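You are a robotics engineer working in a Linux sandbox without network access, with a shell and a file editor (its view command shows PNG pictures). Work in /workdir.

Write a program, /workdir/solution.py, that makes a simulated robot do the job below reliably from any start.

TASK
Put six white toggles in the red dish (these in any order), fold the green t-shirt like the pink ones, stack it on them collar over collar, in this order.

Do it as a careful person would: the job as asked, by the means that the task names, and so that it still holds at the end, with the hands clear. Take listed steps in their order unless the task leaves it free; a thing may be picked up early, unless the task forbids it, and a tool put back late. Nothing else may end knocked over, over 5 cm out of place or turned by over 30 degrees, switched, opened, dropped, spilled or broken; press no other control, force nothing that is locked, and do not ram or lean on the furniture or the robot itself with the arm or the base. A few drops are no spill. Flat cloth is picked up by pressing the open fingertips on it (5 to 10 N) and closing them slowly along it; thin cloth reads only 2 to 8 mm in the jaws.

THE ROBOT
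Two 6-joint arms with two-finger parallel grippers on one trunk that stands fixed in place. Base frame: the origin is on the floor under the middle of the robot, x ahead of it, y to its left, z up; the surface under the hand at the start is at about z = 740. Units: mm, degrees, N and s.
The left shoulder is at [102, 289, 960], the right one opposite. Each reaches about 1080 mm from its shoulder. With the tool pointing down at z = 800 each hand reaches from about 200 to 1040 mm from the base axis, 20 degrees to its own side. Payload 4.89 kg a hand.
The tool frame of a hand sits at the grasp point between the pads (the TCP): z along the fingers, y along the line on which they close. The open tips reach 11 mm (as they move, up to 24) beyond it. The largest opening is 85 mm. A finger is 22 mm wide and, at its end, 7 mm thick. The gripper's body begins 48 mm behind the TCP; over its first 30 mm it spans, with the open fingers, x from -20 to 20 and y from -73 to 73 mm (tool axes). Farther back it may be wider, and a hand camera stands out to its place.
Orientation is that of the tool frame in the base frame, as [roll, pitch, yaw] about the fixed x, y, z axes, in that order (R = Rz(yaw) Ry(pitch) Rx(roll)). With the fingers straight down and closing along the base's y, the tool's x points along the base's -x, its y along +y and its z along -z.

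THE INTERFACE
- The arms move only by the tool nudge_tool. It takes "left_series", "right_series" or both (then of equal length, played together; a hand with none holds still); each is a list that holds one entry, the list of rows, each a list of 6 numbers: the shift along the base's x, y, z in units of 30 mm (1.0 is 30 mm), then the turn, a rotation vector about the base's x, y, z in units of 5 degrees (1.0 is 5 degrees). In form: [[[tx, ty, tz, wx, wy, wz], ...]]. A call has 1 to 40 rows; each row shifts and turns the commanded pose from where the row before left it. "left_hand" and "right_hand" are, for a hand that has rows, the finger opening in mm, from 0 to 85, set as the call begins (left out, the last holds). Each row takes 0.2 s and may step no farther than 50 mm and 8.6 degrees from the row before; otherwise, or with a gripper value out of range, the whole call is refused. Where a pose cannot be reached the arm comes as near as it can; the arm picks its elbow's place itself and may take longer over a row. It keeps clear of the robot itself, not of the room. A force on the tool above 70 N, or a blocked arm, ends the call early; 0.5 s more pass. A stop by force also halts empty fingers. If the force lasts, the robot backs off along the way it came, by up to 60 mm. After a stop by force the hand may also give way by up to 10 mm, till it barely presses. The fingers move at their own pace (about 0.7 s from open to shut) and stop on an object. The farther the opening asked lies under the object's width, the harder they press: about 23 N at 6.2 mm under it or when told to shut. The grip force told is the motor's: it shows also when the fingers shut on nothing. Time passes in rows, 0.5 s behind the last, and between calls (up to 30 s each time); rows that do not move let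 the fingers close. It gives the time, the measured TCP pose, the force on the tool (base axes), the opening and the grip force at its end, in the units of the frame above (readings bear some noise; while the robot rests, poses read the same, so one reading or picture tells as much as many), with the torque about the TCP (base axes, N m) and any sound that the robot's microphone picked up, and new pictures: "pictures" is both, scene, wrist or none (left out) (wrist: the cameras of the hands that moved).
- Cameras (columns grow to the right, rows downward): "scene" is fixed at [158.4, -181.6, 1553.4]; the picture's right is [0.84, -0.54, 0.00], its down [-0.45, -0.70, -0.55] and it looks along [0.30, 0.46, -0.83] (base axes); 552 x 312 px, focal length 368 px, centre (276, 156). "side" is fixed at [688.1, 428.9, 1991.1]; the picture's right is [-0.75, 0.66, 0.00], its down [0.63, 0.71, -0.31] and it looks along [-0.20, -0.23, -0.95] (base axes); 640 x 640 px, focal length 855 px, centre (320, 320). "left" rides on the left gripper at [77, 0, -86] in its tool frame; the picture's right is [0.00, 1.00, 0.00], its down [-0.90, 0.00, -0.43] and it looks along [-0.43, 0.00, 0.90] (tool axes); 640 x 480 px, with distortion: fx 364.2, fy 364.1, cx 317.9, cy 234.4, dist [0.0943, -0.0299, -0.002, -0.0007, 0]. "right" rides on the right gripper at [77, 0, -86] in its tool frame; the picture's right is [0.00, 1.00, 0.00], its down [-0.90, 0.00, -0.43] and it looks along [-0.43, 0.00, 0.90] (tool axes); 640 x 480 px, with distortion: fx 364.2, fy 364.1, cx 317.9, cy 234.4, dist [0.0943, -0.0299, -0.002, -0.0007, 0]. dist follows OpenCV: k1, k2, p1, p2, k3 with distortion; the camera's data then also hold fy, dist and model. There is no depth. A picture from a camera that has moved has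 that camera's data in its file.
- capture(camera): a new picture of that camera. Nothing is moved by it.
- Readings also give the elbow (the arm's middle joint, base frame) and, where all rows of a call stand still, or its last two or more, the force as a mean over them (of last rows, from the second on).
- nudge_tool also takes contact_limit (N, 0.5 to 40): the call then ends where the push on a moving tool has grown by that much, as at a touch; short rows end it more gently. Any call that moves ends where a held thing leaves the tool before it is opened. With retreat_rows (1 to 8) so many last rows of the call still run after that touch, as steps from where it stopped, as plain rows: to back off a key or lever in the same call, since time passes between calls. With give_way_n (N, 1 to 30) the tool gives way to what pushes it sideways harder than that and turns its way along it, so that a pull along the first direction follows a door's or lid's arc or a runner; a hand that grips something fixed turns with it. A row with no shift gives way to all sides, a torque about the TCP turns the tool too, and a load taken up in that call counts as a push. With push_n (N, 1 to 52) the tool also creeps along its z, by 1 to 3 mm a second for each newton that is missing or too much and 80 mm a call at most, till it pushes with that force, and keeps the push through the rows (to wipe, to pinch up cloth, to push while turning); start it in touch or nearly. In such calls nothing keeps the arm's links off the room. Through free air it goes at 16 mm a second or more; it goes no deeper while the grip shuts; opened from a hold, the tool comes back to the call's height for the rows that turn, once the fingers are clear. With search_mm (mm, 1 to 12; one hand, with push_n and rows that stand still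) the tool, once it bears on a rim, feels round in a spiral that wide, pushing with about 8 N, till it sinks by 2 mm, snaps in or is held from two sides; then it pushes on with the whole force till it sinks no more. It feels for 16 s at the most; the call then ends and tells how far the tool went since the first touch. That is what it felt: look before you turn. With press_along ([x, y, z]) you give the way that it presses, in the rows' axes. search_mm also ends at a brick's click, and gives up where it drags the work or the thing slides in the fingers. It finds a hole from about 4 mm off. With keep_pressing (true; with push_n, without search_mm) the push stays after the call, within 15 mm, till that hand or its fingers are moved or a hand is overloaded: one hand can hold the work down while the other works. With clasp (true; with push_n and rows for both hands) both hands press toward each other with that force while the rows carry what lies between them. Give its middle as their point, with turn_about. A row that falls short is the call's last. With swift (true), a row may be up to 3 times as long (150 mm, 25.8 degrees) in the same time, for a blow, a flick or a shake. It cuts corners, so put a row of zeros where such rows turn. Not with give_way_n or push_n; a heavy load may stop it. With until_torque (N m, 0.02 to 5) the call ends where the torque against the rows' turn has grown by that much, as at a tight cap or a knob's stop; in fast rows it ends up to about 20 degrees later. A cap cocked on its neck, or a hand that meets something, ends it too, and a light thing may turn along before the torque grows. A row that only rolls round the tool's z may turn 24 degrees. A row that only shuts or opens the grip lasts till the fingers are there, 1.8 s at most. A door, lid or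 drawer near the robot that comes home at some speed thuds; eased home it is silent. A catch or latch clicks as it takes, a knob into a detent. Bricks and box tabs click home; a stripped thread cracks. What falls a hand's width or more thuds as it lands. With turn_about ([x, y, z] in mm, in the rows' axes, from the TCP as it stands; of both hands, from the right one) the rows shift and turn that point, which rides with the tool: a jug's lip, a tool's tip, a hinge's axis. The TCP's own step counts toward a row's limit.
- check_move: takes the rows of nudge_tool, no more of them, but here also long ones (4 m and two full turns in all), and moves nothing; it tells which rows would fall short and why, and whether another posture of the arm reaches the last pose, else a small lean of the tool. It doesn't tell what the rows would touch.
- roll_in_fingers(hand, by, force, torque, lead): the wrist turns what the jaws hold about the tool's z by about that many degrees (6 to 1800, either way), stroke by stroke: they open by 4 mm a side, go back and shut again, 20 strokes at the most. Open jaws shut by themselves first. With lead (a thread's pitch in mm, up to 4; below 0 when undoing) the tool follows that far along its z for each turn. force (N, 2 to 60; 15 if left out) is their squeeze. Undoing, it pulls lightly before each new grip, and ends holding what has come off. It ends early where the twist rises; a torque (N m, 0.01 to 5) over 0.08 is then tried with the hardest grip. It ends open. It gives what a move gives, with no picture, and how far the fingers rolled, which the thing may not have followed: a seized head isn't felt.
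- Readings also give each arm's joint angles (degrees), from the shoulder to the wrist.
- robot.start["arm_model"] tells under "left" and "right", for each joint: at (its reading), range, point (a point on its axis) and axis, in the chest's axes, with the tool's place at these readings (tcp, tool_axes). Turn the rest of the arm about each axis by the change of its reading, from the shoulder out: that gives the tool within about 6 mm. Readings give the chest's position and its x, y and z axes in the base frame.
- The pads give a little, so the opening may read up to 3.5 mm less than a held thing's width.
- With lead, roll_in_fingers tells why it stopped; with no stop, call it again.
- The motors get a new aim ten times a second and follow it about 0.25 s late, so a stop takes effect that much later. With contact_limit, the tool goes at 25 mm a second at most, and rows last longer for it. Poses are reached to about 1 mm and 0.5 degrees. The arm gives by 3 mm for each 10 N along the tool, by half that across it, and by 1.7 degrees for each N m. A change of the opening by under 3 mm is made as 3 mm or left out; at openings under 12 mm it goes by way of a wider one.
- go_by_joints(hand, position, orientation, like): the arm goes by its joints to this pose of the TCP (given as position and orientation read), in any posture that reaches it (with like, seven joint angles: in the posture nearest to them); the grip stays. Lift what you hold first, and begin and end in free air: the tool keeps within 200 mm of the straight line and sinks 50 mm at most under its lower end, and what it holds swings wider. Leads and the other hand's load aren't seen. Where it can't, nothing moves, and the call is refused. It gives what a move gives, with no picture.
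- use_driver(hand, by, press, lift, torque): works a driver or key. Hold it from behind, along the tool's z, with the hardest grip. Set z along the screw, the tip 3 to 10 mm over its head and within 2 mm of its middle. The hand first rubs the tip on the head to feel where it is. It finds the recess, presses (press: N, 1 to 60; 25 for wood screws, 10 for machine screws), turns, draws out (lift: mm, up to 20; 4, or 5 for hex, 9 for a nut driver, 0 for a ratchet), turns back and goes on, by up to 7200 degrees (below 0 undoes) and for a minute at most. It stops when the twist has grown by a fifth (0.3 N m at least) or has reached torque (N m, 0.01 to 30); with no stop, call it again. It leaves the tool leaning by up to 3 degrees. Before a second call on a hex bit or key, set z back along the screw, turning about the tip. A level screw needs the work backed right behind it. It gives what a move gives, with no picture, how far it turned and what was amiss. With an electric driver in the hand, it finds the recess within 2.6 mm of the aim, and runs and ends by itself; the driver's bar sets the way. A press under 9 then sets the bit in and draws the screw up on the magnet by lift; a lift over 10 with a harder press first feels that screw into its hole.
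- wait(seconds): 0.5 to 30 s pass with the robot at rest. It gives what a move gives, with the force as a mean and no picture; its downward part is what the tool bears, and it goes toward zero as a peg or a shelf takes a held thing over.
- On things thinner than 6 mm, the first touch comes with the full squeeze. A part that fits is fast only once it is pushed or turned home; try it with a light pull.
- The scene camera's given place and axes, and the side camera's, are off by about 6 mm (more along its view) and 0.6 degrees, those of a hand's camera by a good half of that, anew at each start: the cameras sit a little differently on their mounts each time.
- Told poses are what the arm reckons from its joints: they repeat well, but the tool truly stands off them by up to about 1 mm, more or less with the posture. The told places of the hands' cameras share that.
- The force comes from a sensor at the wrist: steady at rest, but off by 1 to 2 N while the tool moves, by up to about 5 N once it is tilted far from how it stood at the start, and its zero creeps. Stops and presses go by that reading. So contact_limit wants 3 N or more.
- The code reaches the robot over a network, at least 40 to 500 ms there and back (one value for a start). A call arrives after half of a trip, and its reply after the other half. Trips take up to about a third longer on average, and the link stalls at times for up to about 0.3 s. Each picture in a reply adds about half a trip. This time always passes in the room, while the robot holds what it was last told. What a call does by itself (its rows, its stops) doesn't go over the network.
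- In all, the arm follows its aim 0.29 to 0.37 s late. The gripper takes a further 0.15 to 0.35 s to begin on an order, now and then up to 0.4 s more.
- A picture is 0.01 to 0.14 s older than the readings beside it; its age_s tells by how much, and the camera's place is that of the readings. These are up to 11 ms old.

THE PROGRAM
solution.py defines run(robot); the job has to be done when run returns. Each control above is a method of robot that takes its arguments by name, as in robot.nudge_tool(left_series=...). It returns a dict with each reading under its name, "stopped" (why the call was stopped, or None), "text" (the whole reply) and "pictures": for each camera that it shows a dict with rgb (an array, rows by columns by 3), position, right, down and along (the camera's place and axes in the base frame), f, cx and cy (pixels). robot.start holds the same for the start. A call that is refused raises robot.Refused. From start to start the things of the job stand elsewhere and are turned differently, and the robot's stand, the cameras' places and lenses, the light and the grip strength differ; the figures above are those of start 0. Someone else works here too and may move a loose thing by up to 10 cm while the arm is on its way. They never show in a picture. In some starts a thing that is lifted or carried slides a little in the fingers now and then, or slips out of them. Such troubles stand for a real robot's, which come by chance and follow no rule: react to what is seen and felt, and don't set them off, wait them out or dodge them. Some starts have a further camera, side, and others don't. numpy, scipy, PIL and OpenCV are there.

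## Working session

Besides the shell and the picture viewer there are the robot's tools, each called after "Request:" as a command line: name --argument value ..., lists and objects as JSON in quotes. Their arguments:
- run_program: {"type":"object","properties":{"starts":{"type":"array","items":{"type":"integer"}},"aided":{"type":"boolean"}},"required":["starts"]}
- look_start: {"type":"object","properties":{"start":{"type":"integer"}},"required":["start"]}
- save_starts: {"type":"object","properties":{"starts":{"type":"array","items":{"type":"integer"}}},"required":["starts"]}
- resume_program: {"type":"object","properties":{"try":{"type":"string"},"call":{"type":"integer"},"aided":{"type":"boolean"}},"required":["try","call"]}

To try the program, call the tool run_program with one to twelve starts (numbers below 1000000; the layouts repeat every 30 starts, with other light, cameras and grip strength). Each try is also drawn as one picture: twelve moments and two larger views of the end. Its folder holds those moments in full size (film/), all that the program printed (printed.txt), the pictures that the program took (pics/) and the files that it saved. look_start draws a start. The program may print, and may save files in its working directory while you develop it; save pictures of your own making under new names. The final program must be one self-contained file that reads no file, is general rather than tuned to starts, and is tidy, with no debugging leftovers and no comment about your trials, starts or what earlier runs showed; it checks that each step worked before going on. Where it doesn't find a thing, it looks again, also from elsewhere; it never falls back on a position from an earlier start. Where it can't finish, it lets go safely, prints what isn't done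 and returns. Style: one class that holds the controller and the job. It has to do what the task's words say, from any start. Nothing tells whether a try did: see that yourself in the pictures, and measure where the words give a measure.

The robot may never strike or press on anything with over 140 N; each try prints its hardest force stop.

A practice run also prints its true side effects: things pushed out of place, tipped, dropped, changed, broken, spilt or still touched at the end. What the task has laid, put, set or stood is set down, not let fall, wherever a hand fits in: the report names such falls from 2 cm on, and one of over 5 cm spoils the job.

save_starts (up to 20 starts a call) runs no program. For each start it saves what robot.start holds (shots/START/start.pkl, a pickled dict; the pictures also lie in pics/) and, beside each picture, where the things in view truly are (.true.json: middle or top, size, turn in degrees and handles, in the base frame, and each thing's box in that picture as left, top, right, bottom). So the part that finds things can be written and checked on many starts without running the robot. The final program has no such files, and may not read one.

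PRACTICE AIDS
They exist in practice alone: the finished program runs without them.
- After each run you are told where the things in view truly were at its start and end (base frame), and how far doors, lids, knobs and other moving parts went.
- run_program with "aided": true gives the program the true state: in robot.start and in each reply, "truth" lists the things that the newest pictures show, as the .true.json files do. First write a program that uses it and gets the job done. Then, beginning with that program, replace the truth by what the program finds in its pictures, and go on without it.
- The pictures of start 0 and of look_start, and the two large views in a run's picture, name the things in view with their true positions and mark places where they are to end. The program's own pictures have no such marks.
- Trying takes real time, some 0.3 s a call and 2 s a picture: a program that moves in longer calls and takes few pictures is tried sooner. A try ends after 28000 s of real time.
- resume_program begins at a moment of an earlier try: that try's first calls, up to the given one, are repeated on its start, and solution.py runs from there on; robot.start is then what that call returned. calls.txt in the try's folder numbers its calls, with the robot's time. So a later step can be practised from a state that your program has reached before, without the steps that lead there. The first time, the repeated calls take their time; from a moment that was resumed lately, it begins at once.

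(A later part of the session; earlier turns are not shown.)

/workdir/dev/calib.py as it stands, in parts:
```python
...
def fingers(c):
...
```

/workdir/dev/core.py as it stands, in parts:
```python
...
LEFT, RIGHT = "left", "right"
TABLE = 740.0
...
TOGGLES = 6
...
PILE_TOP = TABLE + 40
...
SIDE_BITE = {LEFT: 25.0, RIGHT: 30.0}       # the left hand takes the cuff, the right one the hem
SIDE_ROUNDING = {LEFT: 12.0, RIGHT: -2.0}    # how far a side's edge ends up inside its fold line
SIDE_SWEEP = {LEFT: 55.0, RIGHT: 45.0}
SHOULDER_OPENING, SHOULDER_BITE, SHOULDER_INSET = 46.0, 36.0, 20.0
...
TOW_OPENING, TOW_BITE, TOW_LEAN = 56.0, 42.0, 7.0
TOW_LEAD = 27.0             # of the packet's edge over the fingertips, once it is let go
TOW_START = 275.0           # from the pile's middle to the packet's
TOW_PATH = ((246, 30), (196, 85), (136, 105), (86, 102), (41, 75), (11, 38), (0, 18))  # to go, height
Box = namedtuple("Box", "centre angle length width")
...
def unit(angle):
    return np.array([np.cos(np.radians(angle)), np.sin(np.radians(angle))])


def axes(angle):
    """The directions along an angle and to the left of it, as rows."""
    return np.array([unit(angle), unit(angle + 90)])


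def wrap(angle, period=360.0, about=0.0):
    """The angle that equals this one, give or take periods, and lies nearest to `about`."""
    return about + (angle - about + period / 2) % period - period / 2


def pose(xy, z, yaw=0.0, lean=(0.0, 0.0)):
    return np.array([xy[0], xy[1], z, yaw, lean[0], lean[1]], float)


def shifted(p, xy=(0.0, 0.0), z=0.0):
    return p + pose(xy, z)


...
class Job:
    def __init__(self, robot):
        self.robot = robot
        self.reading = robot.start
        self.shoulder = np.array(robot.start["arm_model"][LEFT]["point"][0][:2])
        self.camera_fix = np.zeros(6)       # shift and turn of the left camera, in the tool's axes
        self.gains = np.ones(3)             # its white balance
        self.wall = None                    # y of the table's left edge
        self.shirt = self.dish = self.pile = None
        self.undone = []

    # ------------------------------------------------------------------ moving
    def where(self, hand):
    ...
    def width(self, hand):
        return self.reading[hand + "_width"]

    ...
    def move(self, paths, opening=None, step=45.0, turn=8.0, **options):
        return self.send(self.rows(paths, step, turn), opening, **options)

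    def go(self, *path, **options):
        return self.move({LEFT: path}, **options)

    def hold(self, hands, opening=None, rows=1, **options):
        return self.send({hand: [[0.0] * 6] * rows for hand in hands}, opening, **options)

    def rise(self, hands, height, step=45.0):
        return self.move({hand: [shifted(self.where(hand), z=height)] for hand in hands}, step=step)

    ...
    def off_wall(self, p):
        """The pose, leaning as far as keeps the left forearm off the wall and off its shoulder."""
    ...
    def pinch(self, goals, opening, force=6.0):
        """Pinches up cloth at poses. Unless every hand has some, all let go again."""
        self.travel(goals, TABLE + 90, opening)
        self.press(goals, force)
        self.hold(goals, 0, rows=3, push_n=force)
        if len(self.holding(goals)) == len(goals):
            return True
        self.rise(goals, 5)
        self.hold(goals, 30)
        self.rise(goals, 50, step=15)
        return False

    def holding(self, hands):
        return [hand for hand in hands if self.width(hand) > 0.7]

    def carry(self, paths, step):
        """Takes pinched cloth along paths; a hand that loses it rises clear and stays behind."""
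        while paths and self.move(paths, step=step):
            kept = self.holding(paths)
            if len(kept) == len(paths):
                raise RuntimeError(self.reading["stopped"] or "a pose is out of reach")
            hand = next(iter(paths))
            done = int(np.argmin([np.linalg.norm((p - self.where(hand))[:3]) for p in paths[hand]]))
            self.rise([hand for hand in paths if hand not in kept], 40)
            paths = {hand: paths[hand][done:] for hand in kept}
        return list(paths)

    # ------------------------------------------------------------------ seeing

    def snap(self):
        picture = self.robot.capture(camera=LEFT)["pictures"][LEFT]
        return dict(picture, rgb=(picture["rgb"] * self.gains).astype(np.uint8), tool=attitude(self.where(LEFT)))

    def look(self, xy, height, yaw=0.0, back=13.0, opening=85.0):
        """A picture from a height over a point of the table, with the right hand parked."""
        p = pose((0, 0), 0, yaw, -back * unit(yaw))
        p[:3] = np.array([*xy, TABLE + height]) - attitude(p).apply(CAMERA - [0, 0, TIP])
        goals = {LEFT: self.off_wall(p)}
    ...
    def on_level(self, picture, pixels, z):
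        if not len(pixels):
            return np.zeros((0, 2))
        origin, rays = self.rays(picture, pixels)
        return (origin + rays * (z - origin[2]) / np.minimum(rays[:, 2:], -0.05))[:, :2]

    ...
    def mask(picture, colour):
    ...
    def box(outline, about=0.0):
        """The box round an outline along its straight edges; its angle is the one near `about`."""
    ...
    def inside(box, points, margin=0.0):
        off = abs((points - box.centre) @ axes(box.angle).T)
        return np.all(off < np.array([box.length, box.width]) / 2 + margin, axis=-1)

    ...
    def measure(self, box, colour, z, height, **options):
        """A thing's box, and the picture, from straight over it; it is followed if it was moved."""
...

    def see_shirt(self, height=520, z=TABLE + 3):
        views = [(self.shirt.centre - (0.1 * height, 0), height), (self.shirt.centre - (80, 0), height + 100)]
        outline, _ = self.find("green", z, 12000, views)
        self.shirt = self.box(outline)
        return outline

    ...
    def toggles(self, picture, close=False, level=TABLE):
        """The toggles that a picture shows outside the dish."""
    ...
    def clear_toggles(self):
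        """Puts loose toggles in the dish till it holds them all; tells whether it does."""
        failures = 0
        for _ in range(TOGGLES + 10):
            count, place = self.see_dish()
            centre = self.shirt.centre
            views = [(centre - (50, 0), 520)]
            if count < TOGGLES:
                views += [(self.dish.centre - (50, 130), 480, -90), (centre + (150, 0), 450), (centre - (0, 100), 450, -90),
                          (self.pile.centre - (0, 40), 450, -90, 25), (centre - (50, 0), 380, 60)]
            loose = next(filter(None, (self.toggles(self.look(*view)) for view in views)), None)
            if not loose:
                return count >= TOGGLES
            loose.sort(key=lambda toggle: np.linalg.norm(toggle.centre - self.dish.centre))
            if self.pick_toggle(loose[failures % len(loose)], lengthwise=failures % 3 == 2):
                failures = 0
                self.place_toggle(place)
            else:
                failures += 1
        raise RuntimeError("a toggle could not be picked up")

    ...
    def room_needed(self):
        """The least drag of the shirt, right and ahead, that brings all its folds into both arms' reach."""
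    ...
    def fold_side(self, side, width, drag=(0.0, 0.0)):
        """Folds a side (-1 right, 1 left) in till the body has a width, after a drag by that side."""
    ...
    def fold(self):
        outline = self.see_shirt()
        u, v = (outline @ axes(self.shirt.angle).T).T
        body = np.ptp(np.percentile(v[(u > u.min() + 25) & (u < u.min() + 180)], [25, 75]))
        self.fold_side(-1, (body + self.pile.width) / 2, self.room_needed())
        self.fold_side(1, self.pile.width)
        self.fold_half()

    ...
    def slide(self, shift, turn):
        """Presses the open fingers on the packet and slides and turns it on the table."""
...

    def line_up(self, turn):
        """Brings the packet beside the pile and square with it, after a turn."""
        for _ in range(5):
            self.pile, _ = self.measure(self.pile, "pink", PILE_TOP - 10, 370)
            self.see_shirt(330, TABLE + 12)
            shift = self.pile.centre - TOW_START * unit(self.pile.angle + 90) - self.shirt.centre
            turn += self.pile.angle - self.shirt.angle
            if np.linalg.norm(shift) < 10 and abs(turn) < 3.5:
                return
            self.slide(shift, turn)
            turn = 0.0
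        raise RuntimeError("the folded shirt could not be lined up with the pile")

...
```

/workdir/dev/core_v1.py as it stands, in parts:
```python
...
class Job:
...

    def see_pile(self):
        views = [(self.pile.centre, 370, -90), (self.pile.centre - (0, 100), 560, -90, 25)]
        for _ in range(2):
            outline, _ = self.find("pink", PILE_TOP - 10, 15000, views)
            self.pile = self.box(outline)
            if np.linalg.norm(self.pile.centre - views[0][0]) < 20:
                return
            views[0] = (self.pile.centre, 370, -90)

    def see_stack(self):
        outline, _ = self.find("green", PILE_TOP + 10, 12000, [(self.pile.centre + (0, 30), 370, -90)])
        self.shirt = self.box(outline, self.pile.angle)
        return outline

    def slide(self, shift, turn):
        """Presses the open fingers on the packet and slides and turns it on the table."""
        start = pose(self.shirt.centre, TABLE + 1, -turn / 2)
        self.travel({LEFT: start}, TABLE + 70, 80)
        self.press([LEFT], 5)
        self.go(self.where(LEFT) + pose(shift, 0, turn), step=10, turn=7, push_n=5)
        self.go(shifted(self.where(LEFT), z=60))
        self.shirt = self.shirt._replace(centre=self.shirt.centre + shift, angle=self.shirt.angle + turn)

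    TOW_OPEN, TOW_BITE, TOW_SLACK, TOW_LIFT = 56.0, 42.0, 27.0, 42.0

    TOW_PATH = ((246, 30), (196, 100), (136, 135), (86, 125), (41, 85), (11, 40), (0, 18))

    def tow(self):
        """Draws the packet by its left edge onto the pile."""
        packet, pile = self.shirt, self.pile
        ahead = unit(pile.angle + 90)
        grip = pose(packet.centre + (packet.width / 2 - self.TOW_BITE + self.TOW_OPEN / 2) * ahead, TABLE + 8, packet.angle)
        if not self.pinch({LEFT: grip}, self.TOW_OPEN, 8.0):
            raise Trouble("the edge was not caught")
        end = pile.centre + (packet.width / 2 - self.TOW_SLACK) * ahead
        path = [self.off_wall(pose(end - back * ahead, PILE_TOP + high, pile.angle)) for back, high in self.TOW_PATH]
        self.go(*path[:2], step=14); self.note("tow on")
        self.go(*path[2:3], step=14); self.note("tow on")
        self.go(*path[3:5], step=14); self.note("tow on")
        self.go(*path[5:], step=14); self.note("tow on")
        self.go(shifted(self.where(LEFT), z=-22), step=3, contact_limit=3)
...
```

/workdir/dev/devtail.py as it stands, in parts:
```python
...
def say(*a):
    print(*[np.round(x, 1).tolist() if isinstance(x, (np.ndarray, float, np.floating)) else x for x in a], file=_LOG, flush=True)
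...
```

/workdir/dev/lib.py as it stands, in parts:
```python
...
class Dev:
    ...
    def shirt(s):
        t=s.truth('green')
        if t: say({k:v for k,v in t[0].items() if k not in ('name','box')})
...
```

```bash
cd /workdir/dev; cp core.py core_v2.py; cat /workdir/runs/02[12]*/log.txt | grep -oE "w [0-9.]+ [0-9.]+" | awk '$2>0.7 && $2<12 {print int($3/3)*3}' | sort -n | uniq -c | head -8
python - <<'E'
s=open('core.py').read()
def rep(a,b):
    global s
    assert s.count(a)==1,(s.count(a),a)
    s=s.replace(a,b)
rep('''SIDE_ROUNDING = {LEFT: 12.0, RIGHT: -2.0}    # how far a side's edge ends up inside its fold line
''','''SIDE_ROUNDING = {LEFT: 12.0, RIGHT: -4.0}   # how far a side's edge ends up inside its fold line
SIDE_SPREAD = 6.0                           # the folded shirt gets that much wider as it settles
''')
rep('''        self.shirt = self.dish = self.pile = None
        self.undone = []
''','''        self.shirt = self.dish = self.pile = None
''')
rep('''        self.hold(goals, 0, rows=3, push_n=force)
        if len''','''        if self.hold(goals, 0, rows=3, push_n=force):
            self.hold(goals, 0, rows=3, push_n=force)
        if len''')
rep('''        return [hand for hand in hands if self.width(hand) > 0.7]
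''','''        return [hand for hand in hands if self.width(hand) > 0.7 and self.reading[hand + "_gripper_force"] > 2]
''')
rep('''        return list(paths)

''','''        return list(paths)

    def let_go(self):
        """Sets down what the hands hold, and lifts them clear."""
        for hand in self.holding([LEFT, RIGHT]):
            here = self.where(hand)
            self.move({hand: [pose(here, TABLE + 5, here[3], here[4:])]}, step=5, contact_limit=4)
            self.hold([hand], min(self.width(hand) + 20, 85))
        for hand in (LEFT, RIGHT):
            self.rise([hand], max(TABLE + 160 - self.where(hand)[2], 0), step=15)

''')
rep('''    def see_shirt(self''','''    def collar(self, picture, colour, box, z):
        """The angle, of the two along a folded shirt, toward the end where the collar's seams show."""
        grey = np.log1p(picture["rgb"].mean(axis=2))
        seams = abs(cv2.GaussianBlur(grey, (0, 0), 1.5) - cv2.GaussianBlur(grey, (0, 0), 5))
        cloth = self.mask(picture, colour) > 0
        points = self.on_level(picture, np.argwhere(cloth)[:, ::-1], z)
        ends = [Box(box.centre + (box.length / 2 - 50) * unit(a), a, 50, 100) for a in (box.angle, box.angle + 180)]
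        return max(ends, key=lambda end: seams[cloth][self.inside(end, points)].sum()).angle

    def see_shirt(self''')
rep('''        """Puts loose toggles in the dish till it holds them all; tells whether it does."""
''','''        """Puts loose toggles in the dish till it holds them all and the shirt is bare."""
''')
rep('''            loose = next(filter(None, (self.toggles(self.look(*view)) for view in views)), None)
            if not loose:
                return count >= TOGGLES
''','''            loose = next(filter(None, (self.toggles(self.look(*view)) for view in views)), [])
            if count >= TOGGLES:
                loose = [toggle for toggle in loose if self.inside(self.shirt, toggle.centre)]
            if not loose:
                if count < TOGGLES:
                    print(f"Not done: only {count} toggles show in the dish, and no other was found.")
                return
''')
rep('''        self.fold_side(-1, (body + self.pile.width) / 2, self.room_needed())
        self.fold_side(1, self.pile.width)
''','''        width = self.pile.width - SIDE_SPREAD
        self.fold_side(-1, (body + width) / 2, self.room_needed())
        self.fold_side(1, width)
''')
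i=s.index('    def line_up(self'); 
s=s[:i]+'''    def see_pile(self):
        """Measures the pile; returns the angle toward its collar."""
        self.pile, picture = self.measure(self.pile, "pink", PILE_TOP - 10, 370)
        return self.collar(picture, "pink", self.pile, PILE_TOP - 10)

    def line_up(self, collar):
        """Brings the packet, whose collar lies toward about an angle, beside the pile and turns it
        like the pile; returns where its collar lies then."""
        for _ in range(5):
            goal = self.see_pile()
            self.see_shirt(330, TABLE + 12)
            shift = self.pile.centre - TOW_START * unit(self.pile.angle + 90) - self.shirt.centre
            turn = wrap(goal - wrap(self.shirt.angle, 180, collar), 360, 90)
            if np.linalg.norm(shift) < 10 and abs(turn) < 3.5:
                return goal
            self.slide(shift, turn)
            collar = goal
        raise RuntimeError("the folded shirt could not be lined up with the pile")

    def tow(self):
        """Draws the packet by its left edge onto the pile: high enough to leave the pile in place,
        and low enough for its other edge to stay supported, so that the fold there keeps."""
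        packet, pile = self.shirt, self.pile
        ahead = unit(pile.angle + 90)
        xy = packet.centre + (packet.width / 2 - TOW_BITE + TOW_OPENING / 2) * ahead
        if not self.pinch({LEFT: pose(xy, TABLE + 6, packet.angle, -TOW_LEAN * ahead)}, TOW_OPENING, 8.0):
            return False
        end = pile.centre + (packet.width / 2 - TOW_LEAD) * ahead
        path = [self.off_wall(pose(end - to_go * ahead, PILE_TOP + min(height, packet.width - 82), pile.angle))
                for to_go, height in TOW_PATH]
        if not self.carry({LEFT: path}, 14):
            return False
        self.go(shifted(self.where(LEFT), z=-22), step=3, contact_limit=3)
        self.hold([LEFT], 30)
        self.rise([LEFT], 60, step=10)
        return True

    def stack(self):
        collar = self.shirt.angle + 180
        for _ in range(3):
            collar = self.line_up(collar)
            if self.tow():
                break
        packet, picture = self.measure(self.pile, "green", PILE_TOP + 10, 370)
        off = abs((packet.centre - self.pile.centre) @ axes(self.pile.angle).T)
        edges = off + abs(np.array(packet[2:]) - self.pile[2:]) / 2
        if edges.max() > 25 or abs(wrap(self.collar(picture, "green", packet, PILE_TOP + 10) - collar)) > 10:
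            raise RuntimeError("the shirt does not lie square on the pile")

    # ------------------------------------------------------------------ the job

    def do(self):
        steps = [(self.survey, "finding the things"), (self.clear_toggles, "putting the toggles in the dish"),
                 (self.fold, "folding the shirt"), (self.stack, "stacking it on the pile")]
        for number, (step, _) in enumerate(steps):
            try:
                step()
            except (RuntimeError, self.robot.Refused) as trouble:
                print(f"Not done: {', '.join(name for _, name in steps[number:])} ({trouble}).")
                self.let_go()
                return
'''
open('core.py','w').write(s)
E
cat > t1.py <<'E'
class Watch(DevJob):
    def hem_shift(self, e):
        r = super().hem_shift(e); say('HEM', r); return r
    def collar(self, *a):
        r = super().collar(*a); say('COLLAR', a[1], r); return r
    def let_go(self):
        say('TROUBLE', traceback.format_exc()); super().let_go()
def run(robot):
    j = Watch(robot)
    try: j.do()
    except Exception as e: say('TROUBLE', traceback.format_exc()); print(e)
E
cat core.py devtail.py t1.py > ../solution.py; python -c "import ast;ast.parse(open('/workdir/solution.py').read())"; python -m pyflakes ../solution.py 2>/dev/null | head
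```

```text
      6 3
      3 6
      5 12
      7 15
     15 18
     19 21
     66 24
     13 27
```

```bash
cd /workdir/runs; grep -E "w ([0-9]|1[01])\.[0-9] [0-8]\.[0-9] " 02[12]*/log.txt | cut -c1-220 | head -12; echo; cat 02[12]*/log.txt | grep -oE "w [0-9.]+ [0-9.]+" | awk '$2>=12 {print int($3/1)*1}' | sort -n | uniq -c | head -30 | tr '\n' ';'
```

```text
021_start69/log.txt:  402.4 3 0 {'push_n': 6.0} l [679.2, 305.2, 743.9, -90.5, -3.3, 0.4] F 6.1 w 6.4 7.2 r [678.3, 166.6, 743.8, 89.9, -3.0, 0.2] F 5.9 w 3.6 24.5 
021_start69/log.txt:  406.1 13 None  l [520.1, 306.1, 872.2, -90.2, -2.7, -0.1] F -0.6 w 4.4 3.6 r [520.4, 166.1, 871.3, 89.9, -3.1, -0.4] F 0.8 w 3.2 24.5 
021_start69/log.txt:  408.0 4 None  l [447.6, 306.6, 863.8, -90.2, -3.2, 0.1] F -0.6 w 4.4 3.1 r [445.8, 166.5, 863.9, 89.9, -2.9, 0.3] F 0.0 w 3.2 24.5 
021_start69/log.txt:  410.1 4 None  l [389.9, 306.8, 829.4, -90.2, -2.8, -0.1] F -0.6 w 4.4 3.5 r [388.8, 167.7, 829.1, 89.4, -2.7, -0.1] F 0.4 w 3.2 24.7 
021_start69/log.txt:  412.4 5 None  l [362.0, 306.4, 765.4, -90.2, -2.9, -0.1] F 0.3 w 4.8 3.1 r [361.3, 166.2, 765.4, 90.0, -3.4, 0.1] F 1.0 w 3.2 25.3 
022_start101/log.txt:  257.5 3 0 {'push_n': 6.0} l [679.8, 300.2, 743.4, -89.0, -3.1, -0.1] F 6.3 w 4.1 37.3 r [675.1, 163.4, 743.5, 90.9, -2.9, -0.2] F 6.1 w 5.1 7.7 
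022_start101/log.txt:  261.7 17 None  l [459.2, 295.6, 855.5, -89.0, -2.9, -0.1] F 0.5 w 4.1 36.6 r [465.4, 157.3, 850.6, 91.4, -3.2, 0.1] F 0.1 w 4.4 4.4 
022_start101/log.txt:  264.7 9 None  l [384.2, 294.2, 765.4, -89.0, -2.9, -0.2] F 1.9 w 4.1 36.7 r [393.2, 156.6, 765.0, 90.9, -2.9, -0.2] F 1.4 w 4.4 4.0 
022_start97/log.txt:  268.7 3 0 {'push_n': 6.0} l [706.7, 224.6, 744.5, -90.9, -2.8, -0.2] F 5.6 w 3.9 31.0 r [706.5, 91.7, 743.8, 89.2, -3.1, 0.1] F 6.0 w 8.1 6.6 

   1066 0;     57 1;      5 2;     11 20;      7 21;     12 23;     28 24;     14 25;     38 26;     16 27;     18 30;      3 31;      2 34;     17 35;     11 36;     10 37;     13 39;     20 40;      3 41;
```

```bash
cd /workdir/dev; python - <<'E'
s=open('core.py').read()
def rep(a,b):
    global s
    assert s.count(a)==1,(s.count(a),a)
    s=s.replace(a,b)
rep('''        return [hand for hand in hands if self.width(hand) > 0.7 and self.reading[hand + "_gripper_force"] > 2]
''','''        """Those of the hands that have cloth between their fingers."""
        return [hand for hand in hands if 0.7 < self.width(hand) < 18]
''')
rep('''        for hand in self.holding([LEFT, RIGHT]):
            here = self.where(hand)
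            self.move({hand: [pose(here, TABLE + 5, here[3], here[4:])]}, step=5, contact_limit=4)
            self.hold([hand], min(self.width(hand) + 20, 85))
''','''        for hand in (LEFT, RIGHT):
            if self.holding([hand]) or self.reading[hand + "_gripper_force"] > 10:
                here = self.where(hand)
                self.move({hand: [shifted(here, z=TABLE + 5 - here[2])]}, step=5, contact_limit=4)
                self.hold([hand], min(self.width(hand) + 20, 85))
''')
open('core.py','w').write(s)
E
cat core.py devtail.py t1.py > ../solution.py; python -c "import ast;ast.parse(open('/workdir/solution.py').read())"
```

```text
(no output)
```

Request:
run_program --starts '[121,122,123,126,127,128,130,131,135,137]'

```text
start 121: the program ran to its end; ended at 302 s after 163 calls; force stops 0; side effects: none; picture: runs/023_start121/film.png
truly, at the start (base frame, mm): white toggle middle [388.0, 161.0, 752.0], turned 9.0 degrees; red dish middle [630.0, 506.0, 757.0], turned -62.0 degrees; white toggle middle [515.0, 160.0, 752.0], turned -160.0 degrees; white toggle middle [445.0, 90.0, 752.0], turned -50.0 degrees; white toggle middle [306.0, 97.0, 752.0], turned -122.0 degrees; white toggle middle [450.0, 236.0, 752.0], turned -91.0 degrees; white toggle middle [305.0, 230.0, 752.0], turned -70.0 degrees; green t-shirt middle [445.0, 160.0, 742.0], its own corners (two of the hem, then the upper outer ends) [[240.0, 9.0, 742.0], [240.0, 311.0, 743.0], [546.0, 390.0, 743.0], [546.0, -70.0, 743.0]], the middle of its top edge [625.0, 160.0, 742.0], 100% lying open; folded pink t-shirt middle [332.0, 473.0, 770.0], turned -88.0 degrees; folded pink t-shirt middle [327.0, 465.0, 750.0], turned -91.0 degrees; brown mailer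 left lid wing middle [530.0, -240.0, 741.0], turned to 0.0 degrees (shut 90.0, open 0.0); brown mailer left inner wall middle [355.0, -151.0, 741.0], turned to 0.0 degrees (shut 90.0, open 0.0); brown mailer left back ear middle [442.0, -230.0, 741.0], turned to 0.0 degrees (shut 90.0, open 0.0); brown mailer left wall top middle [355.0, -185.0, 741.0], turned to 0.0 degrees (shut 90.0, open 0.0); brown mailer left outer wall middle [355.0, -220.0, 741.0], turned to -0.0 degrees (shut 90.0, open 0.0); brown mailer lid middle [529.0, -340.0, 741.0], turned to -0.0 degrees (shut 90.0, open 0.0)
truly, at the end (base frame, mm): white toggle middle [675.0, 477.0, 753.0], turned -59.0 degrees; red dish middle [630.0, 506.0, 757.0], turned -62.0 degrees; white toggle middle [631.0, 556.0, 753.0], turned -59.0 degrees; white toggle middle [631.0, 455.0, 753.0], turned -58.0 degrees; white toggle middle [587.0, 534.0, 753.0], turned -65.0 degrees; white toggle middle [652.0, 518.0, 753.0], turned -61.0 degrees; white toggle middle [609.0, 494.0, 753.0], turned -62.0 degrees; green t-shirt middle [320.0, 473.0, 793.0], its own corners (two of the hem, then the upper outer ends) [[411.0, 512.0, 790.0], [406.0, 432.0, 790.0], [338.0, 505.0, 786.0], [347.0, 437.0, 795.0]], the middle of its top edge [412.0, 480.0, 789.0], 27% lying open; folded pink t-shirt middle [332.0, 473.0, 770.0], turned -88.0 degrees; folded pink t-shirt middle [327.0, 465.0, 750.0], turned -91.0 degrees; brown mailer back wall middle [443.0, -340.0, 741.0], turned to -0.0 degrees (shut 90.0, open 0.0); brown mailer middle [355.0, -340.0, 741.0], turned -90.0 degrees; brown mailer left back ear middle [442.0, -230.0, 741.0], turned to 0.0 degrees (shut 90.0, open 0.0); brown mailer lid middle [529.0, -340.0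, 741.0], turned to -0.0 degrees (shut 90.0, open 0.0); brown mailer right back ear middle [442.0, -450.0, 741.0], turned to 0.0 degrees (shut 90.0, open 0.0); brown mailer left outer wall middle [355.0, -220.0, 741.0], turned to -0.0 degrees (shut 90.0, open 0.0)
truly, parts that move: brown mailer left lid wing turns from 90 (shut) to 0 (open) degrees: 0 at the start, 0 to 0 on the way, 0 at the end; brown mailer left inner wall turns from 90 (shut) to 0 (open) degrees: 0 at the start, 0 to 0 on the way, 0 at the end; brown mailer left back ear turns from 90 (shut) to 0 (open) degrees: 0 at the start, 0 to 0 on the way, 0 at the end; brown mailer left wall top turns from 90 (shut) to 0 (open) degrees: 0 at the start, 0 to 0 on the way, 0 at the end; brown mailer left outer wall turns from 90 (shut) to 0 (open) degrees: -0 at the start, -0 to -0 on the way, -0 at the end; brown mailer lid turns from 90 (shut) to 0 (open) degrees: -0 at the start, -0 to -0 on the way, -0 at the end; brown mailer back wall turns from 90 (shut) to 0 (open) degrees: -0 at the start, -0 to -0 on the way, -0 at the end; brown mailer front wall turns from 90 (shut) to 0 (open) degrees: 0 at the start, 0 to 0 on the way, 0 at the end

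start 122: the program ran to its end; ended at 315 s after 157 calls; force stops 0; side effects: none; picture: runs/023_start122/film.png
truly, at the start (base frame, mm): white toggle middle [562.0, 283.0, 752.0], turned -105.0 degrees; red dish middle [785.0, 557.0, 757.0], turned -64.0 degrees; white toggle middle [416.0, 148.0, 752.0], turned -125.0 degrees; white toggle middle [494.0, 215.0, 752.0], turned -8.0 degrees; white toggle middle [545.0, 140.0, 752.0], turned -50.0 degrees; white toggle middle [405.0, 280.0, 752.0], turned -70.0 degrees; white toggle middle [614.0, 210.0, 752.0], turned -162.0 degrees; green t-shirt middle [545.0, 210.0, 742.0], its own corners (two of the hem, then the upper outer ends) [[340.0, 59.0, 742.0], [340.0, 361.0, 743.0], [646.0, 440.0, 743.0], [646.0, -20.0, 743.0]], the middle of its top edge [725.0, 210.0, 742.0], 100% lying open; folded pink t-shirt middle [452.0, 531.0, 770.0], turned -83.0 degrees; folded pink t-shirt middle [447.0, 527.0, 750.0], turned -86.0 degrees; brown mailer left inner wall middle [455.0, -101.0, 741.0], turned to 0.0 degrees (shut 90.0, open 0.0); brown mailer left wall top middle [455.0, -135.0, 741.0], turned to 0.0 degrees (shut 90.0, open 0.0); brown mailer left back ear middle [542.0, -180.0, 741.0], turned to 0.0 degrees (shut 90.0, open 0.0); brown mailer left outer wall middle [455.0, -170.0, 741.0], turned to -0.0 degrees (shut 90.0, open 0.0); brown mailer left lid wing middle [630.0, -190.0, 741.0], turned to 0.0 degrees (shut 90.0, open 0.0); brown mailer left front ear middle [368.0, -180.0, 741.0], turned to -0.0 degrees (shut 90.0, open 0.0)
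truly, at the end (base frame, mm): white toggle middle [829.0, 526.0, 753.0], turned -60.0 degrees; red dish middle [785.0, 557.0, 757.0], turned -64.0 degrees; white toggle middle [790.0, 605.0, 753.0], turned -58.0 degrees; white toggle middle [785.0, 507.0, 753.0], turned -60.0 degrees; white toggle middle [745.0, 585.0, 753.0], turned -62.0 degrees; white toggle middle [809.0, 569.0, 753.0], turned -62.0 degrees; white toggle middle [761.0, 546.0, 753.0], turned -63.0 degrees; green t-shirt middle [444.0, 529.0, 792.0], its own corners (two of the hem, then the upper outer ends) [[529.0, 583.0, 791.0], [534.0, 516.0, 790.0], [460.0, 506.0, 789.0], [468.0, 494.0, 798.0]], the middle of its top edge [537.0, 542.0, 790.0], 27% lying open; folded pink t-shirt middle [452.0, 531.0, 770.0], turned -83.0 degrees; folded pink t-shirt middle [447.0, 527.0, 750.0], turned -86.0 degrees; brown mailer middle [455.0, -290.0, 741.0], turned -90.0 degrees; brown mailer front wall middle [367.0, -290.0, 741.0], turned to 0.0 degrees (shut 90.0, open 0.0); brown mailer right front ear middle [368.0, -400.0, 741.0], turned to -0.0 degrees (shut 90.0, open 0.0); brown mailer right outer wall middle [455.0, -410.0, 741.0], turned to -0.0 degrees (shut 90.0, open 0.0); brown mailer right wall top middle [455.0, -445.0, 741.0], turned to 0.0 degrees (shut 90.0, open 0.0); brown mailer back wall middle [543.0, -290.0, 741.0], turned to -0.0 degrees (shut 90.0, open 0.0)
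truly, parts that move: brown mailer left inner wall turns from 90 (shut) to 0 (open) degrees: 0 at the start, 0 to 0 on the way, 0 at the end; brown mailer left wall top turns from 90 (shut) to 0 (open) degrees: 0 at the start, 0 to 0 on the way, 0 at the end; brown mailer left back ear turns from 90 (shut) to 0 (open) degrees: 0 at the start, 0 to 0 on the way, 0 at the end; brown mailer left outer wall turns from 90 (shut) to 0 (open) degrees: -0 at the start, -0 to -0 on the way, -0 at the end; brown mailer left lid wing turns from 90 (shut) to 0 (open) degrees: 0 at the start, 0 to 0 on the way, 0 at the end; brown mailer left front ear turns from 90 (shut) to 0 (open) degrees: -0 at the start, -0 to -0 on the way, -0 at the end; brown mailer front wall turns from 90 (shut) to 0 (open) degrees: 0 at the start, 0 to 0 on the way, 0 at the end; brown mailer right front ear turns from 90 (shut) to 0 (open) degrees: -0 at the start, -0 to -0 on the way, -0 at the end

start 123: the program ran to its end; ended at 300 s after 156 calls; force stops 0; side effects: none; picture: runs/023_start123/film.png
truly, at the start (base frame, mm): white toggle middle [404.0, 224.0, 752.0], turned -78.0 degrees; red dish middle [765.0, 397.0, 757.0], turned -88.0 degrees; white toggle middle [547.0, 90.0, 752.0], turned -48.0 degrees; white toggle middle [555.0, 235.0, 752.0], turned -105.0 degrees; white toggle middle [410.0, 104.0, 752.0], turned -120.0 degrees; white toggle middle [615.0, 160.0, 752.0], turned -160.0 degrees; white toggle middle [485.0, 165.0, 752.0], turned -10.0 degrees; green t-shirt middle [545.0, 160.0, 742.0], its own corners (two of the hem, then the upper outer ends) [[340.0, 9.0, 742.0], [340.0, 311.0, 743.0], [646.0, 390.0, 743.0], [646.0, -70.0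, 743.0]], the middle of its top edge [725.0, 160.0, 742.0], 100% lying open; folded pink t-shirt middle [455.0, 498.0, 770.0], turned -93.0 degrees; folded pink t-shirt middle [448.0, 491.0, 750.0], turned -95.0 degrees; brown mailer left inner wall middle [455.0, -151.0, 741.0], turned to 0.0 degrees (shut 90.0, open 0.0); brown mailer left wall top middle [455.0, -185.0, 741.0], turned to 0.0 degrees (shut 90.0, open 0.0); brown mailer left back ear middle [542.0, -230.0, 741.0], turned to 0.0 degrees (shut 90.0, open 0.0); brown mailer left outer wall middle [455.0, -220.0, 741.0], turned to -0.0 degrees (shut 90.0, open 0.0); brown mailer left lid wing middle [630.0, -240.0, 741.0], turned to 0.0 degrees (shut 90.0, open 0.0); brown mailer left front ear middle [368.0, -230.0, 741.0], turned to -0.0 degrees (shut 90.0, open 0.0)
truly, at the end (base frame, mm): white toggle middle [784.0, 443.0, 753.0], turned -84.0 degrees; red dish middle [765.0, 397.0, 757.0], turned -88.0 degrees; white toggle middle [792.0, 353.0, 753.0], turned -86.0 degrees; white toggle middle [745.0, 349.0, 753.0], turned -84.0 degrees; white toggle middle [739.0, 440.0, 758.0], turned -84.0 degrees; white toggle middle [792.0, 398.0, 753.0], turned -87.0 degrees; white toggle middle [743.0, 394.0, 753.0], turned -88.0 degrees; green t-shirt middle [446.0, 498.0, 792.0], its own corners (two of the hem, then the upper outer ends) [[535.0, 539.0, 790.0], [526.0, 472.0, 790.0], [479.0, 537.0, 788.0], [465.0, 461.0, 795.0]], the middle of its top edge [543.0, 497.0, 785.0], 28% lying open; folded pink t-shirt middle [455.0, 498.0, 770.0], turned -93.0 degrees; folded pink t-shirt middle [448.0, 491.0, 750.0], turned -95.0 degrees; brown mailer middle [455.0, -340.0, 741.0], turned -90.0 degrees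; brown mailer front wall middle [367.0, -340.0, 741.0], turned to 0.0 degrees (shut 90.0, open 0.0); brown mailer left front ear middle [368.0, -230.0, 741.0], turned to -0.0 degrees (shut 90.0, open 0.0); brown mailer left outer wall middle [455.0, -220.0, 741.0], turned to -0.0 degrees (shut 90.0, open 0.0); brown mailer back wall middle [543.0, -340.0, 741.0], turned to -0.0 degrees (shut 90.0, open 0.0); brown mailer right front ear middle [368.0, -450.0, 741.0], turned to -0.0 degrees (shut 90.0, open 0.0)
truly, parts that move: brown mailer left inner wall turns from 90 (shut) to 0 (open) degrees: 0 at the start, 0 to 0 on the way, 0 at the end; brown mailer left wall top turns from 90 (shut) to 0 (open) degrees: 0 at the start, 0 to 0 on the way, 0 at the end; brown mailer left back ear turns from 90 (shut) to 0 (open) degrees: 0 at the start, 0 to 0 on the way, 0 at the end; brown mailer left outer wall turns from 90 (shut) to 0 (open) degrees: -0 at the start, -0 to -0 on the way, -0 at the end; brown mailer left lid wing turns from 90 (shut) to 0 (open) degrees: 0 at the start, 0 to 0 on the way, 0 at the end; brown mailer left front ear turns from 90 (shut) to 0 (open) degrees: -0 at the start, -0 to -0 on the way, -0 at the end; brown mailer back wall turns from 90 (shut) to 0 (open) degrees: -0 at the start, -0 to -0 on the way, -0 at the end; brown mailer lid turns from 90 (shut) to 0 (open) degrees: -0 at the start, -0 to -0 on the way, -0 at the end

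start 126: the program ran to its end; ended at 380 s after 156 calls; force stops 0; side effects: none; picture: runs/023_start126/film.png
truly, at the start (base frame, mm): white toggle middle [405.0, 231.0, 752.0], turned -96.0 degrees; red dish middle [797.0, 433.0, 757.0], turned -2.0 degrees; white toggle middle [553.0, 234.0, 752.0], turned -108.0 degrees; white toggle middle [545.0, 90.0, 752.0], turned -50.0 degrees; white toggle middle [615.0, 160.0, 752.0], turned -160.0 degrees; white toggle middle [416.0, 104.0, 752.0], turned -121.0 degrees; white toggle middle [485.0, 165.0, 752.0], turned -10.0 degrees; green t-shirt middle [545.0, 160.0, 742.0], its own corners (two of the hem, then the upper outer ends) [[340.0, 9.0, 742.0], [340.0, 311.0, 743.0], [646.0, 390.0, 743.0], [646.0, -70.0, 743.0]], the middle of its top edge [725.0, 160.0, 742.0], 100% lying open; folded pink t-shirt middle [437.0, 483.0, 770.0], turned -86.0 degrees; folded pink t-shirt middle [432.0, 476.0, 750.0], turned -89.0 degrees; brown mailer left lid wing middle [630.0, -240.0, 741.0], turned to 0.0 degrees (shut 90.0, open 0.0); brown mailer left back ear middle [542.0, -230.0, 741.0], turned to 0.0 degrees (shut 90.0, open 0.0); brown mailer left inner wall middle [455.0, -151.0, 741.0], turned to 0.0 degrees (shut 90.0, open 0.0); brown mailer left wall top middle [455.0, -185.0, 741.0], turned to 0.0 degrees (shut 90.0, open 0.0); brown mailer left outer wall middle [455.0, -220.0, 741.0], turned to -0.0 degrees (shut 90.0, open 0.0); brown mailer lid middle [629.0, -340.0, 741.0], turned to -0.0 degrees (shut 90.0, open 0.0)
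truly, at the end (base frame, mm): white toggle middle [753.0, 412.0, 753.0], turned -6.0 degrees; red dish middle [798.0, 432.0, 757.0], turned -3.0 degrees; white toggle middle [754.0, 463.0, 753.0], turned -7.0 degrees; white toggle middle [842.0, 407.0, 753.0], turned 1.0 degrees; white toggle middle [842.0, 458.0, 753.0], turned -2.0 degrees; white toggle middle [797.0, 408.0, 753.0], turned -5.0 degrees; white toggle middle [797.0, 457.0, 753.0], turned -3.0 degrees; green t-shirt middle [425.0, 483.0, 793.0], its own corners (two of the hem, then the upper outer ends) [[508.0, 529.0, 790.0], [508.0, 450.0, 790.0], [452.0, 527.0, 790.0], [455.0, 449.0, 795.0]], the middle of its top edge [522.0, 490.0, 784.0], 27% lying open; folded pink t-shirt middle [437.0, 483.0, 770.0], turned -86.0 degrees; folded pink t-shirt middle [432.0, 476.0, 750.0], turned -89.0 degrees; brown mailer middle [455.0, -340.0, 741.0], turned -90.0 degrees; brown mailer front wall middle [367.0, -340.0, 741.0], turned to 0.0 degrees (shut 90.0, open 0.0); brown mailer left front ear middle [368.0, -230.0, 741.0], turned to -0.0 degrees (shut 90.0, open 0.0); brown mailer left outer wall middle [455.0, -220.0, 741.0], turned to -0.0 degrees (shut 90.0, open 0.0); brown mailer back wall middle [543.0, -340.0, 741.0], turned to -0.0 degrees (shut 90.0, open 0.0); brown mailer right front ear middle [368.0, -450.0, 741.0], turned to -0.0 degrees (shut 90.0, open 0.0)
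truly, parts that move: brown mailer left lid wing turns from 90 (shut) to 0 (open) degrees: 0 at the start, 0 to 0 on the way, 0 at the end; brown mailer left back ear turns from 90 (shut) to 0 (open) degrees: 0 at the start, 0 to 0 on the way, 0 at the end; brown mailer left inner wall turns from 90 (shut) to 0 (open) degrees: 0 at the start, 0 to 0 on the way, 0 at the end; brown mailer left wall top turns from 90 (shut) to 0 (open) degrees: 0 at the start, 0 to 0 on the way, 0 at the end; brown mailer left outer wall turns from 90 (shut) to 0 (open) degrees: -0 at the start, -0 to -0 on the way, -0 at the end; brown mailer lid turns from 90 (shut) to 0 (open) degrees: -0 at the start, -0 to -0 on the way, -0 at the end; brown mailer back wall turns from 90 (shut) to 0 (open) degrees: -0 at the start, -0 to -0 on the way, -0 at the end; brown mailer front wall turns from 90 (shut) to 0 (open) degrees: 0 at the start, 0 to 0 on the way, 0 at the end

start 127: the program ran to its end; ended at 394 s after 162 calls; force stops 0; side effects: none; picture: runs/023_start127/film.png
truly, at the start (base frame, mm): white toggle middle [615.0, 160.0, 752.0], turned -160.0 degrees; red dish middle [838.0, 427.0, 757.0], turned -1.0 degrees; white toggle middle [545.0, 90.0, 752.0], turned -50.0 degrees; white toggle middle [415.0, 100.0, 752.0], turned -125.0 degrees; white toggle middle [405.0, 230.0, 752.0], turned -70.0 degrees; white toggle middle [485.0, 165.0, 752.0], turned -10.0 degrees; white toggle middle [555.0, 235.0, 752.0], turned -105.0 degrees; green t-shirt middle [545.0, 160.0, 742.0], its own corners (two of the hem, then the upper outer ends) [[340.0, 9.0, 742.0], [340.0, 311.0, 743.0], [646.0, 390.0, 743.0], [646.0, -70.0, 743.0]], the middle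 of its top edge [725.0, 160.0, 742.0], 100% lying open; folded pink t-shirt middle [479.0, 503.0, 770.0], turned -81.0 degrees; folded pink t-shirt middle [475.0, 498.0, 750.0], turned -84.0 degrees; brown mailer left inner wall middle [455.0, -151.0, 741.0], turned to 0.0 degrees (shut 90.0, open 0.0); brown mailer left back ear middle [542.0, -230.0, 741.0], turned to 0.0 degrees (shut 90.0, open 0.0); brown mailer left lid wing middle [630.0, -240.0, 741.0], turned to 0.0 degrees (shut 90.0, open 0.0); brown mailer left wall top middle [455.0, -185.0, 741.0], turned to 0.0 degrees (shut 90.0, open 0.0); brown mailer left outer wall middle [455.0, -220.0, 741.0], turned to -0.0 degrees (shut 90.0, open 0.0); brown mailer lid middle [629.0, -340.0, 741.0], turned to -0.0 degrees (shut 90.0, open 0.0)
truly, at the end (base frame, mm): white toggle middle [795.0, 404.0, 753.0], turned -1.0 degrees; red dish middle [838.0, 427.0, 757.0], turned -1.0 degrees; white toggle middle [793.0, 454.0, 753.0], turned -5.0 degrees; white toggle middle [881.0, 403.0, 753.0], turned 0.0 degrees; white toggle middle [884.0, 453.0, 753.0], turned 2.0 degrees; white toggle middle [838.0, 401.0, 753.0], turned -3.0 degrees; white toggle middle [838.0, 452.0, 753.0], turned -2.0 degrees; green t-shirt middle [474.0, 502.0, 792.0], its own corners (two of the hem, then the upper outer ends) [[557.0, 564.0, 791.0], [573.0, 474.0, 791.0], [497.0, 553.0, 789.0], [492.0, 467.0, 796.0]], the middle of its top edge [566.0, 527.0, 789.0], 27% lying open; folded pink t-shirt middle [479.0, 503.0, 770.0], turned -81.0 degrees; folded pink t-shirt middle [475.0, 498.0, 750.0], turned -84.0 degrees; brown mailer middle [455.0, -340.0, 741.0], turned -90.0 degrees; brown mailer front wall middle [367.0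, -340.0, 741.0], turned to 0.0 degrees (shut 90.0, open 0.0); brown mailer left front ear middle [368.0, -230.0, 741.0], turned to -0.0 degrees (shut 90.0, open 0.0); brown mailer left outer wall middle [455.0, -220.0, 741.0], turned to -0.0 degrees (shut 90.0, open 0.0); brown mailer back wall middle [543.0, -340.0, 741.0], turned to -0.0 degrees (shut 90.0, open 0.0); brown mailer right front ear middle [368.0, -450.0, 741.0], turned to -0.0 degrees (shut 90.0, open 0.0)
truly, parts that move: brown mailer left inner wall turns from 90 (shut) to 0 (open) degrees: 0 at the start, 0 to 0 on the way, 0 at the end; brown mailer left back ear turns from 90 (shut) to 0 (open) degrees: 0 at the start, 0 to 0 on the way, 0 at the end; brown mailer left lid wing turns from 90 (shut) to 0 (open) degrees: 0 at the start, 0 to 0 on the way, 0 at the end; brown mailer left wall top turns from 90 (shut) to 0 (open) degrees: 0 at the start, 0 to 0 on the way, 0 at the end; brown mailer left outer wall turns from 90 (shut) to 0 (open) degrees: -0 at the start, -0 to -0 on the way, -0 at the end; brown mailer lid turns from 90 (shut) to 0 (open) degrees: -0 at the start, -0 to -0 on the way, -0 at the end; brown mailer front wall turns from 90 (shut) to 0 (open) degrees: 0 at the start, 0 to 0 on the way, 0 at the end; brown mailer left front ear turns from 90 (shut) to 0 (open) degrees: -0 at the start, -0 to -0 on the way, -0 at the end

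start 128: the program ran to its end; ended at 313 s after 157 calls; force stops 0; side effects: none; picture: runs/023_start128/film.png
truly, at the start (base frame, mm): white toggle middle [555.0, 293.0, 752.0], turned -95.0 degrees; red dish middle [803.0, 548.0, 757.0], turned 9.0 degrees; white toggle middle [415.0, 150.0, 752.0], turned -125.0 degrees; white toggle middle [485.0, 215.0, 752.0], turned -10.0 degrees; white toggle middle [544.0, 139.0, 752.0], turned -51.0 degrees; white toggle middle [615.0, 210.0, 752.0], turned -160.0 degrees; white toggle middle [407.0, 273.0, 752.0], turned -72.0 degrees; green t-shirt middle [545.0, 210.0, 742.0], its own corners (two of the hem, then the upper outer ends) [[340.0, 59.0, 742.0], [340.0, 361.0, 743.0], [646.0, 440.0, 743.0], [646.0, -20.0, 743.0]], the middle of its top edge [725.0, 210.0, 742.0], 100% lying open; folded pink t-shirt middle [479.0, 563.0, 770.0], turned -91.0 degrees; folded pink t-shirt middle [473.0, 556.0, 750.0], turned -94.0 degrees; brown mailer left inner wall middle [455.0, -101.0, 741.0], turned to 0.0 degrees (shut 90.0, open 0.0); brown mailer left wall top middle [455.0, -135.0, 741.0], turned to 0.0 degrees (shut 90.0, open 0.0); brown mailer left back ear middle [542.0, -180.0, 741.0], turned to 0.0 degrees (shut 90.0, open 0.0); brown mailer left outer wall middle [455.0, -170.0, 741.0], turned to -0.0 degrees (shut 90.0, open 0.0); brown mailer left lid wing middle [630.0, -190.0, 741.0], turned to 0.0 degrees (shut 90.0, open 0.0); brown mailer left front ear middle [368.0, -180.0, 741.0], turned to -0.0 degrees (shut 90.0, open 0.0)
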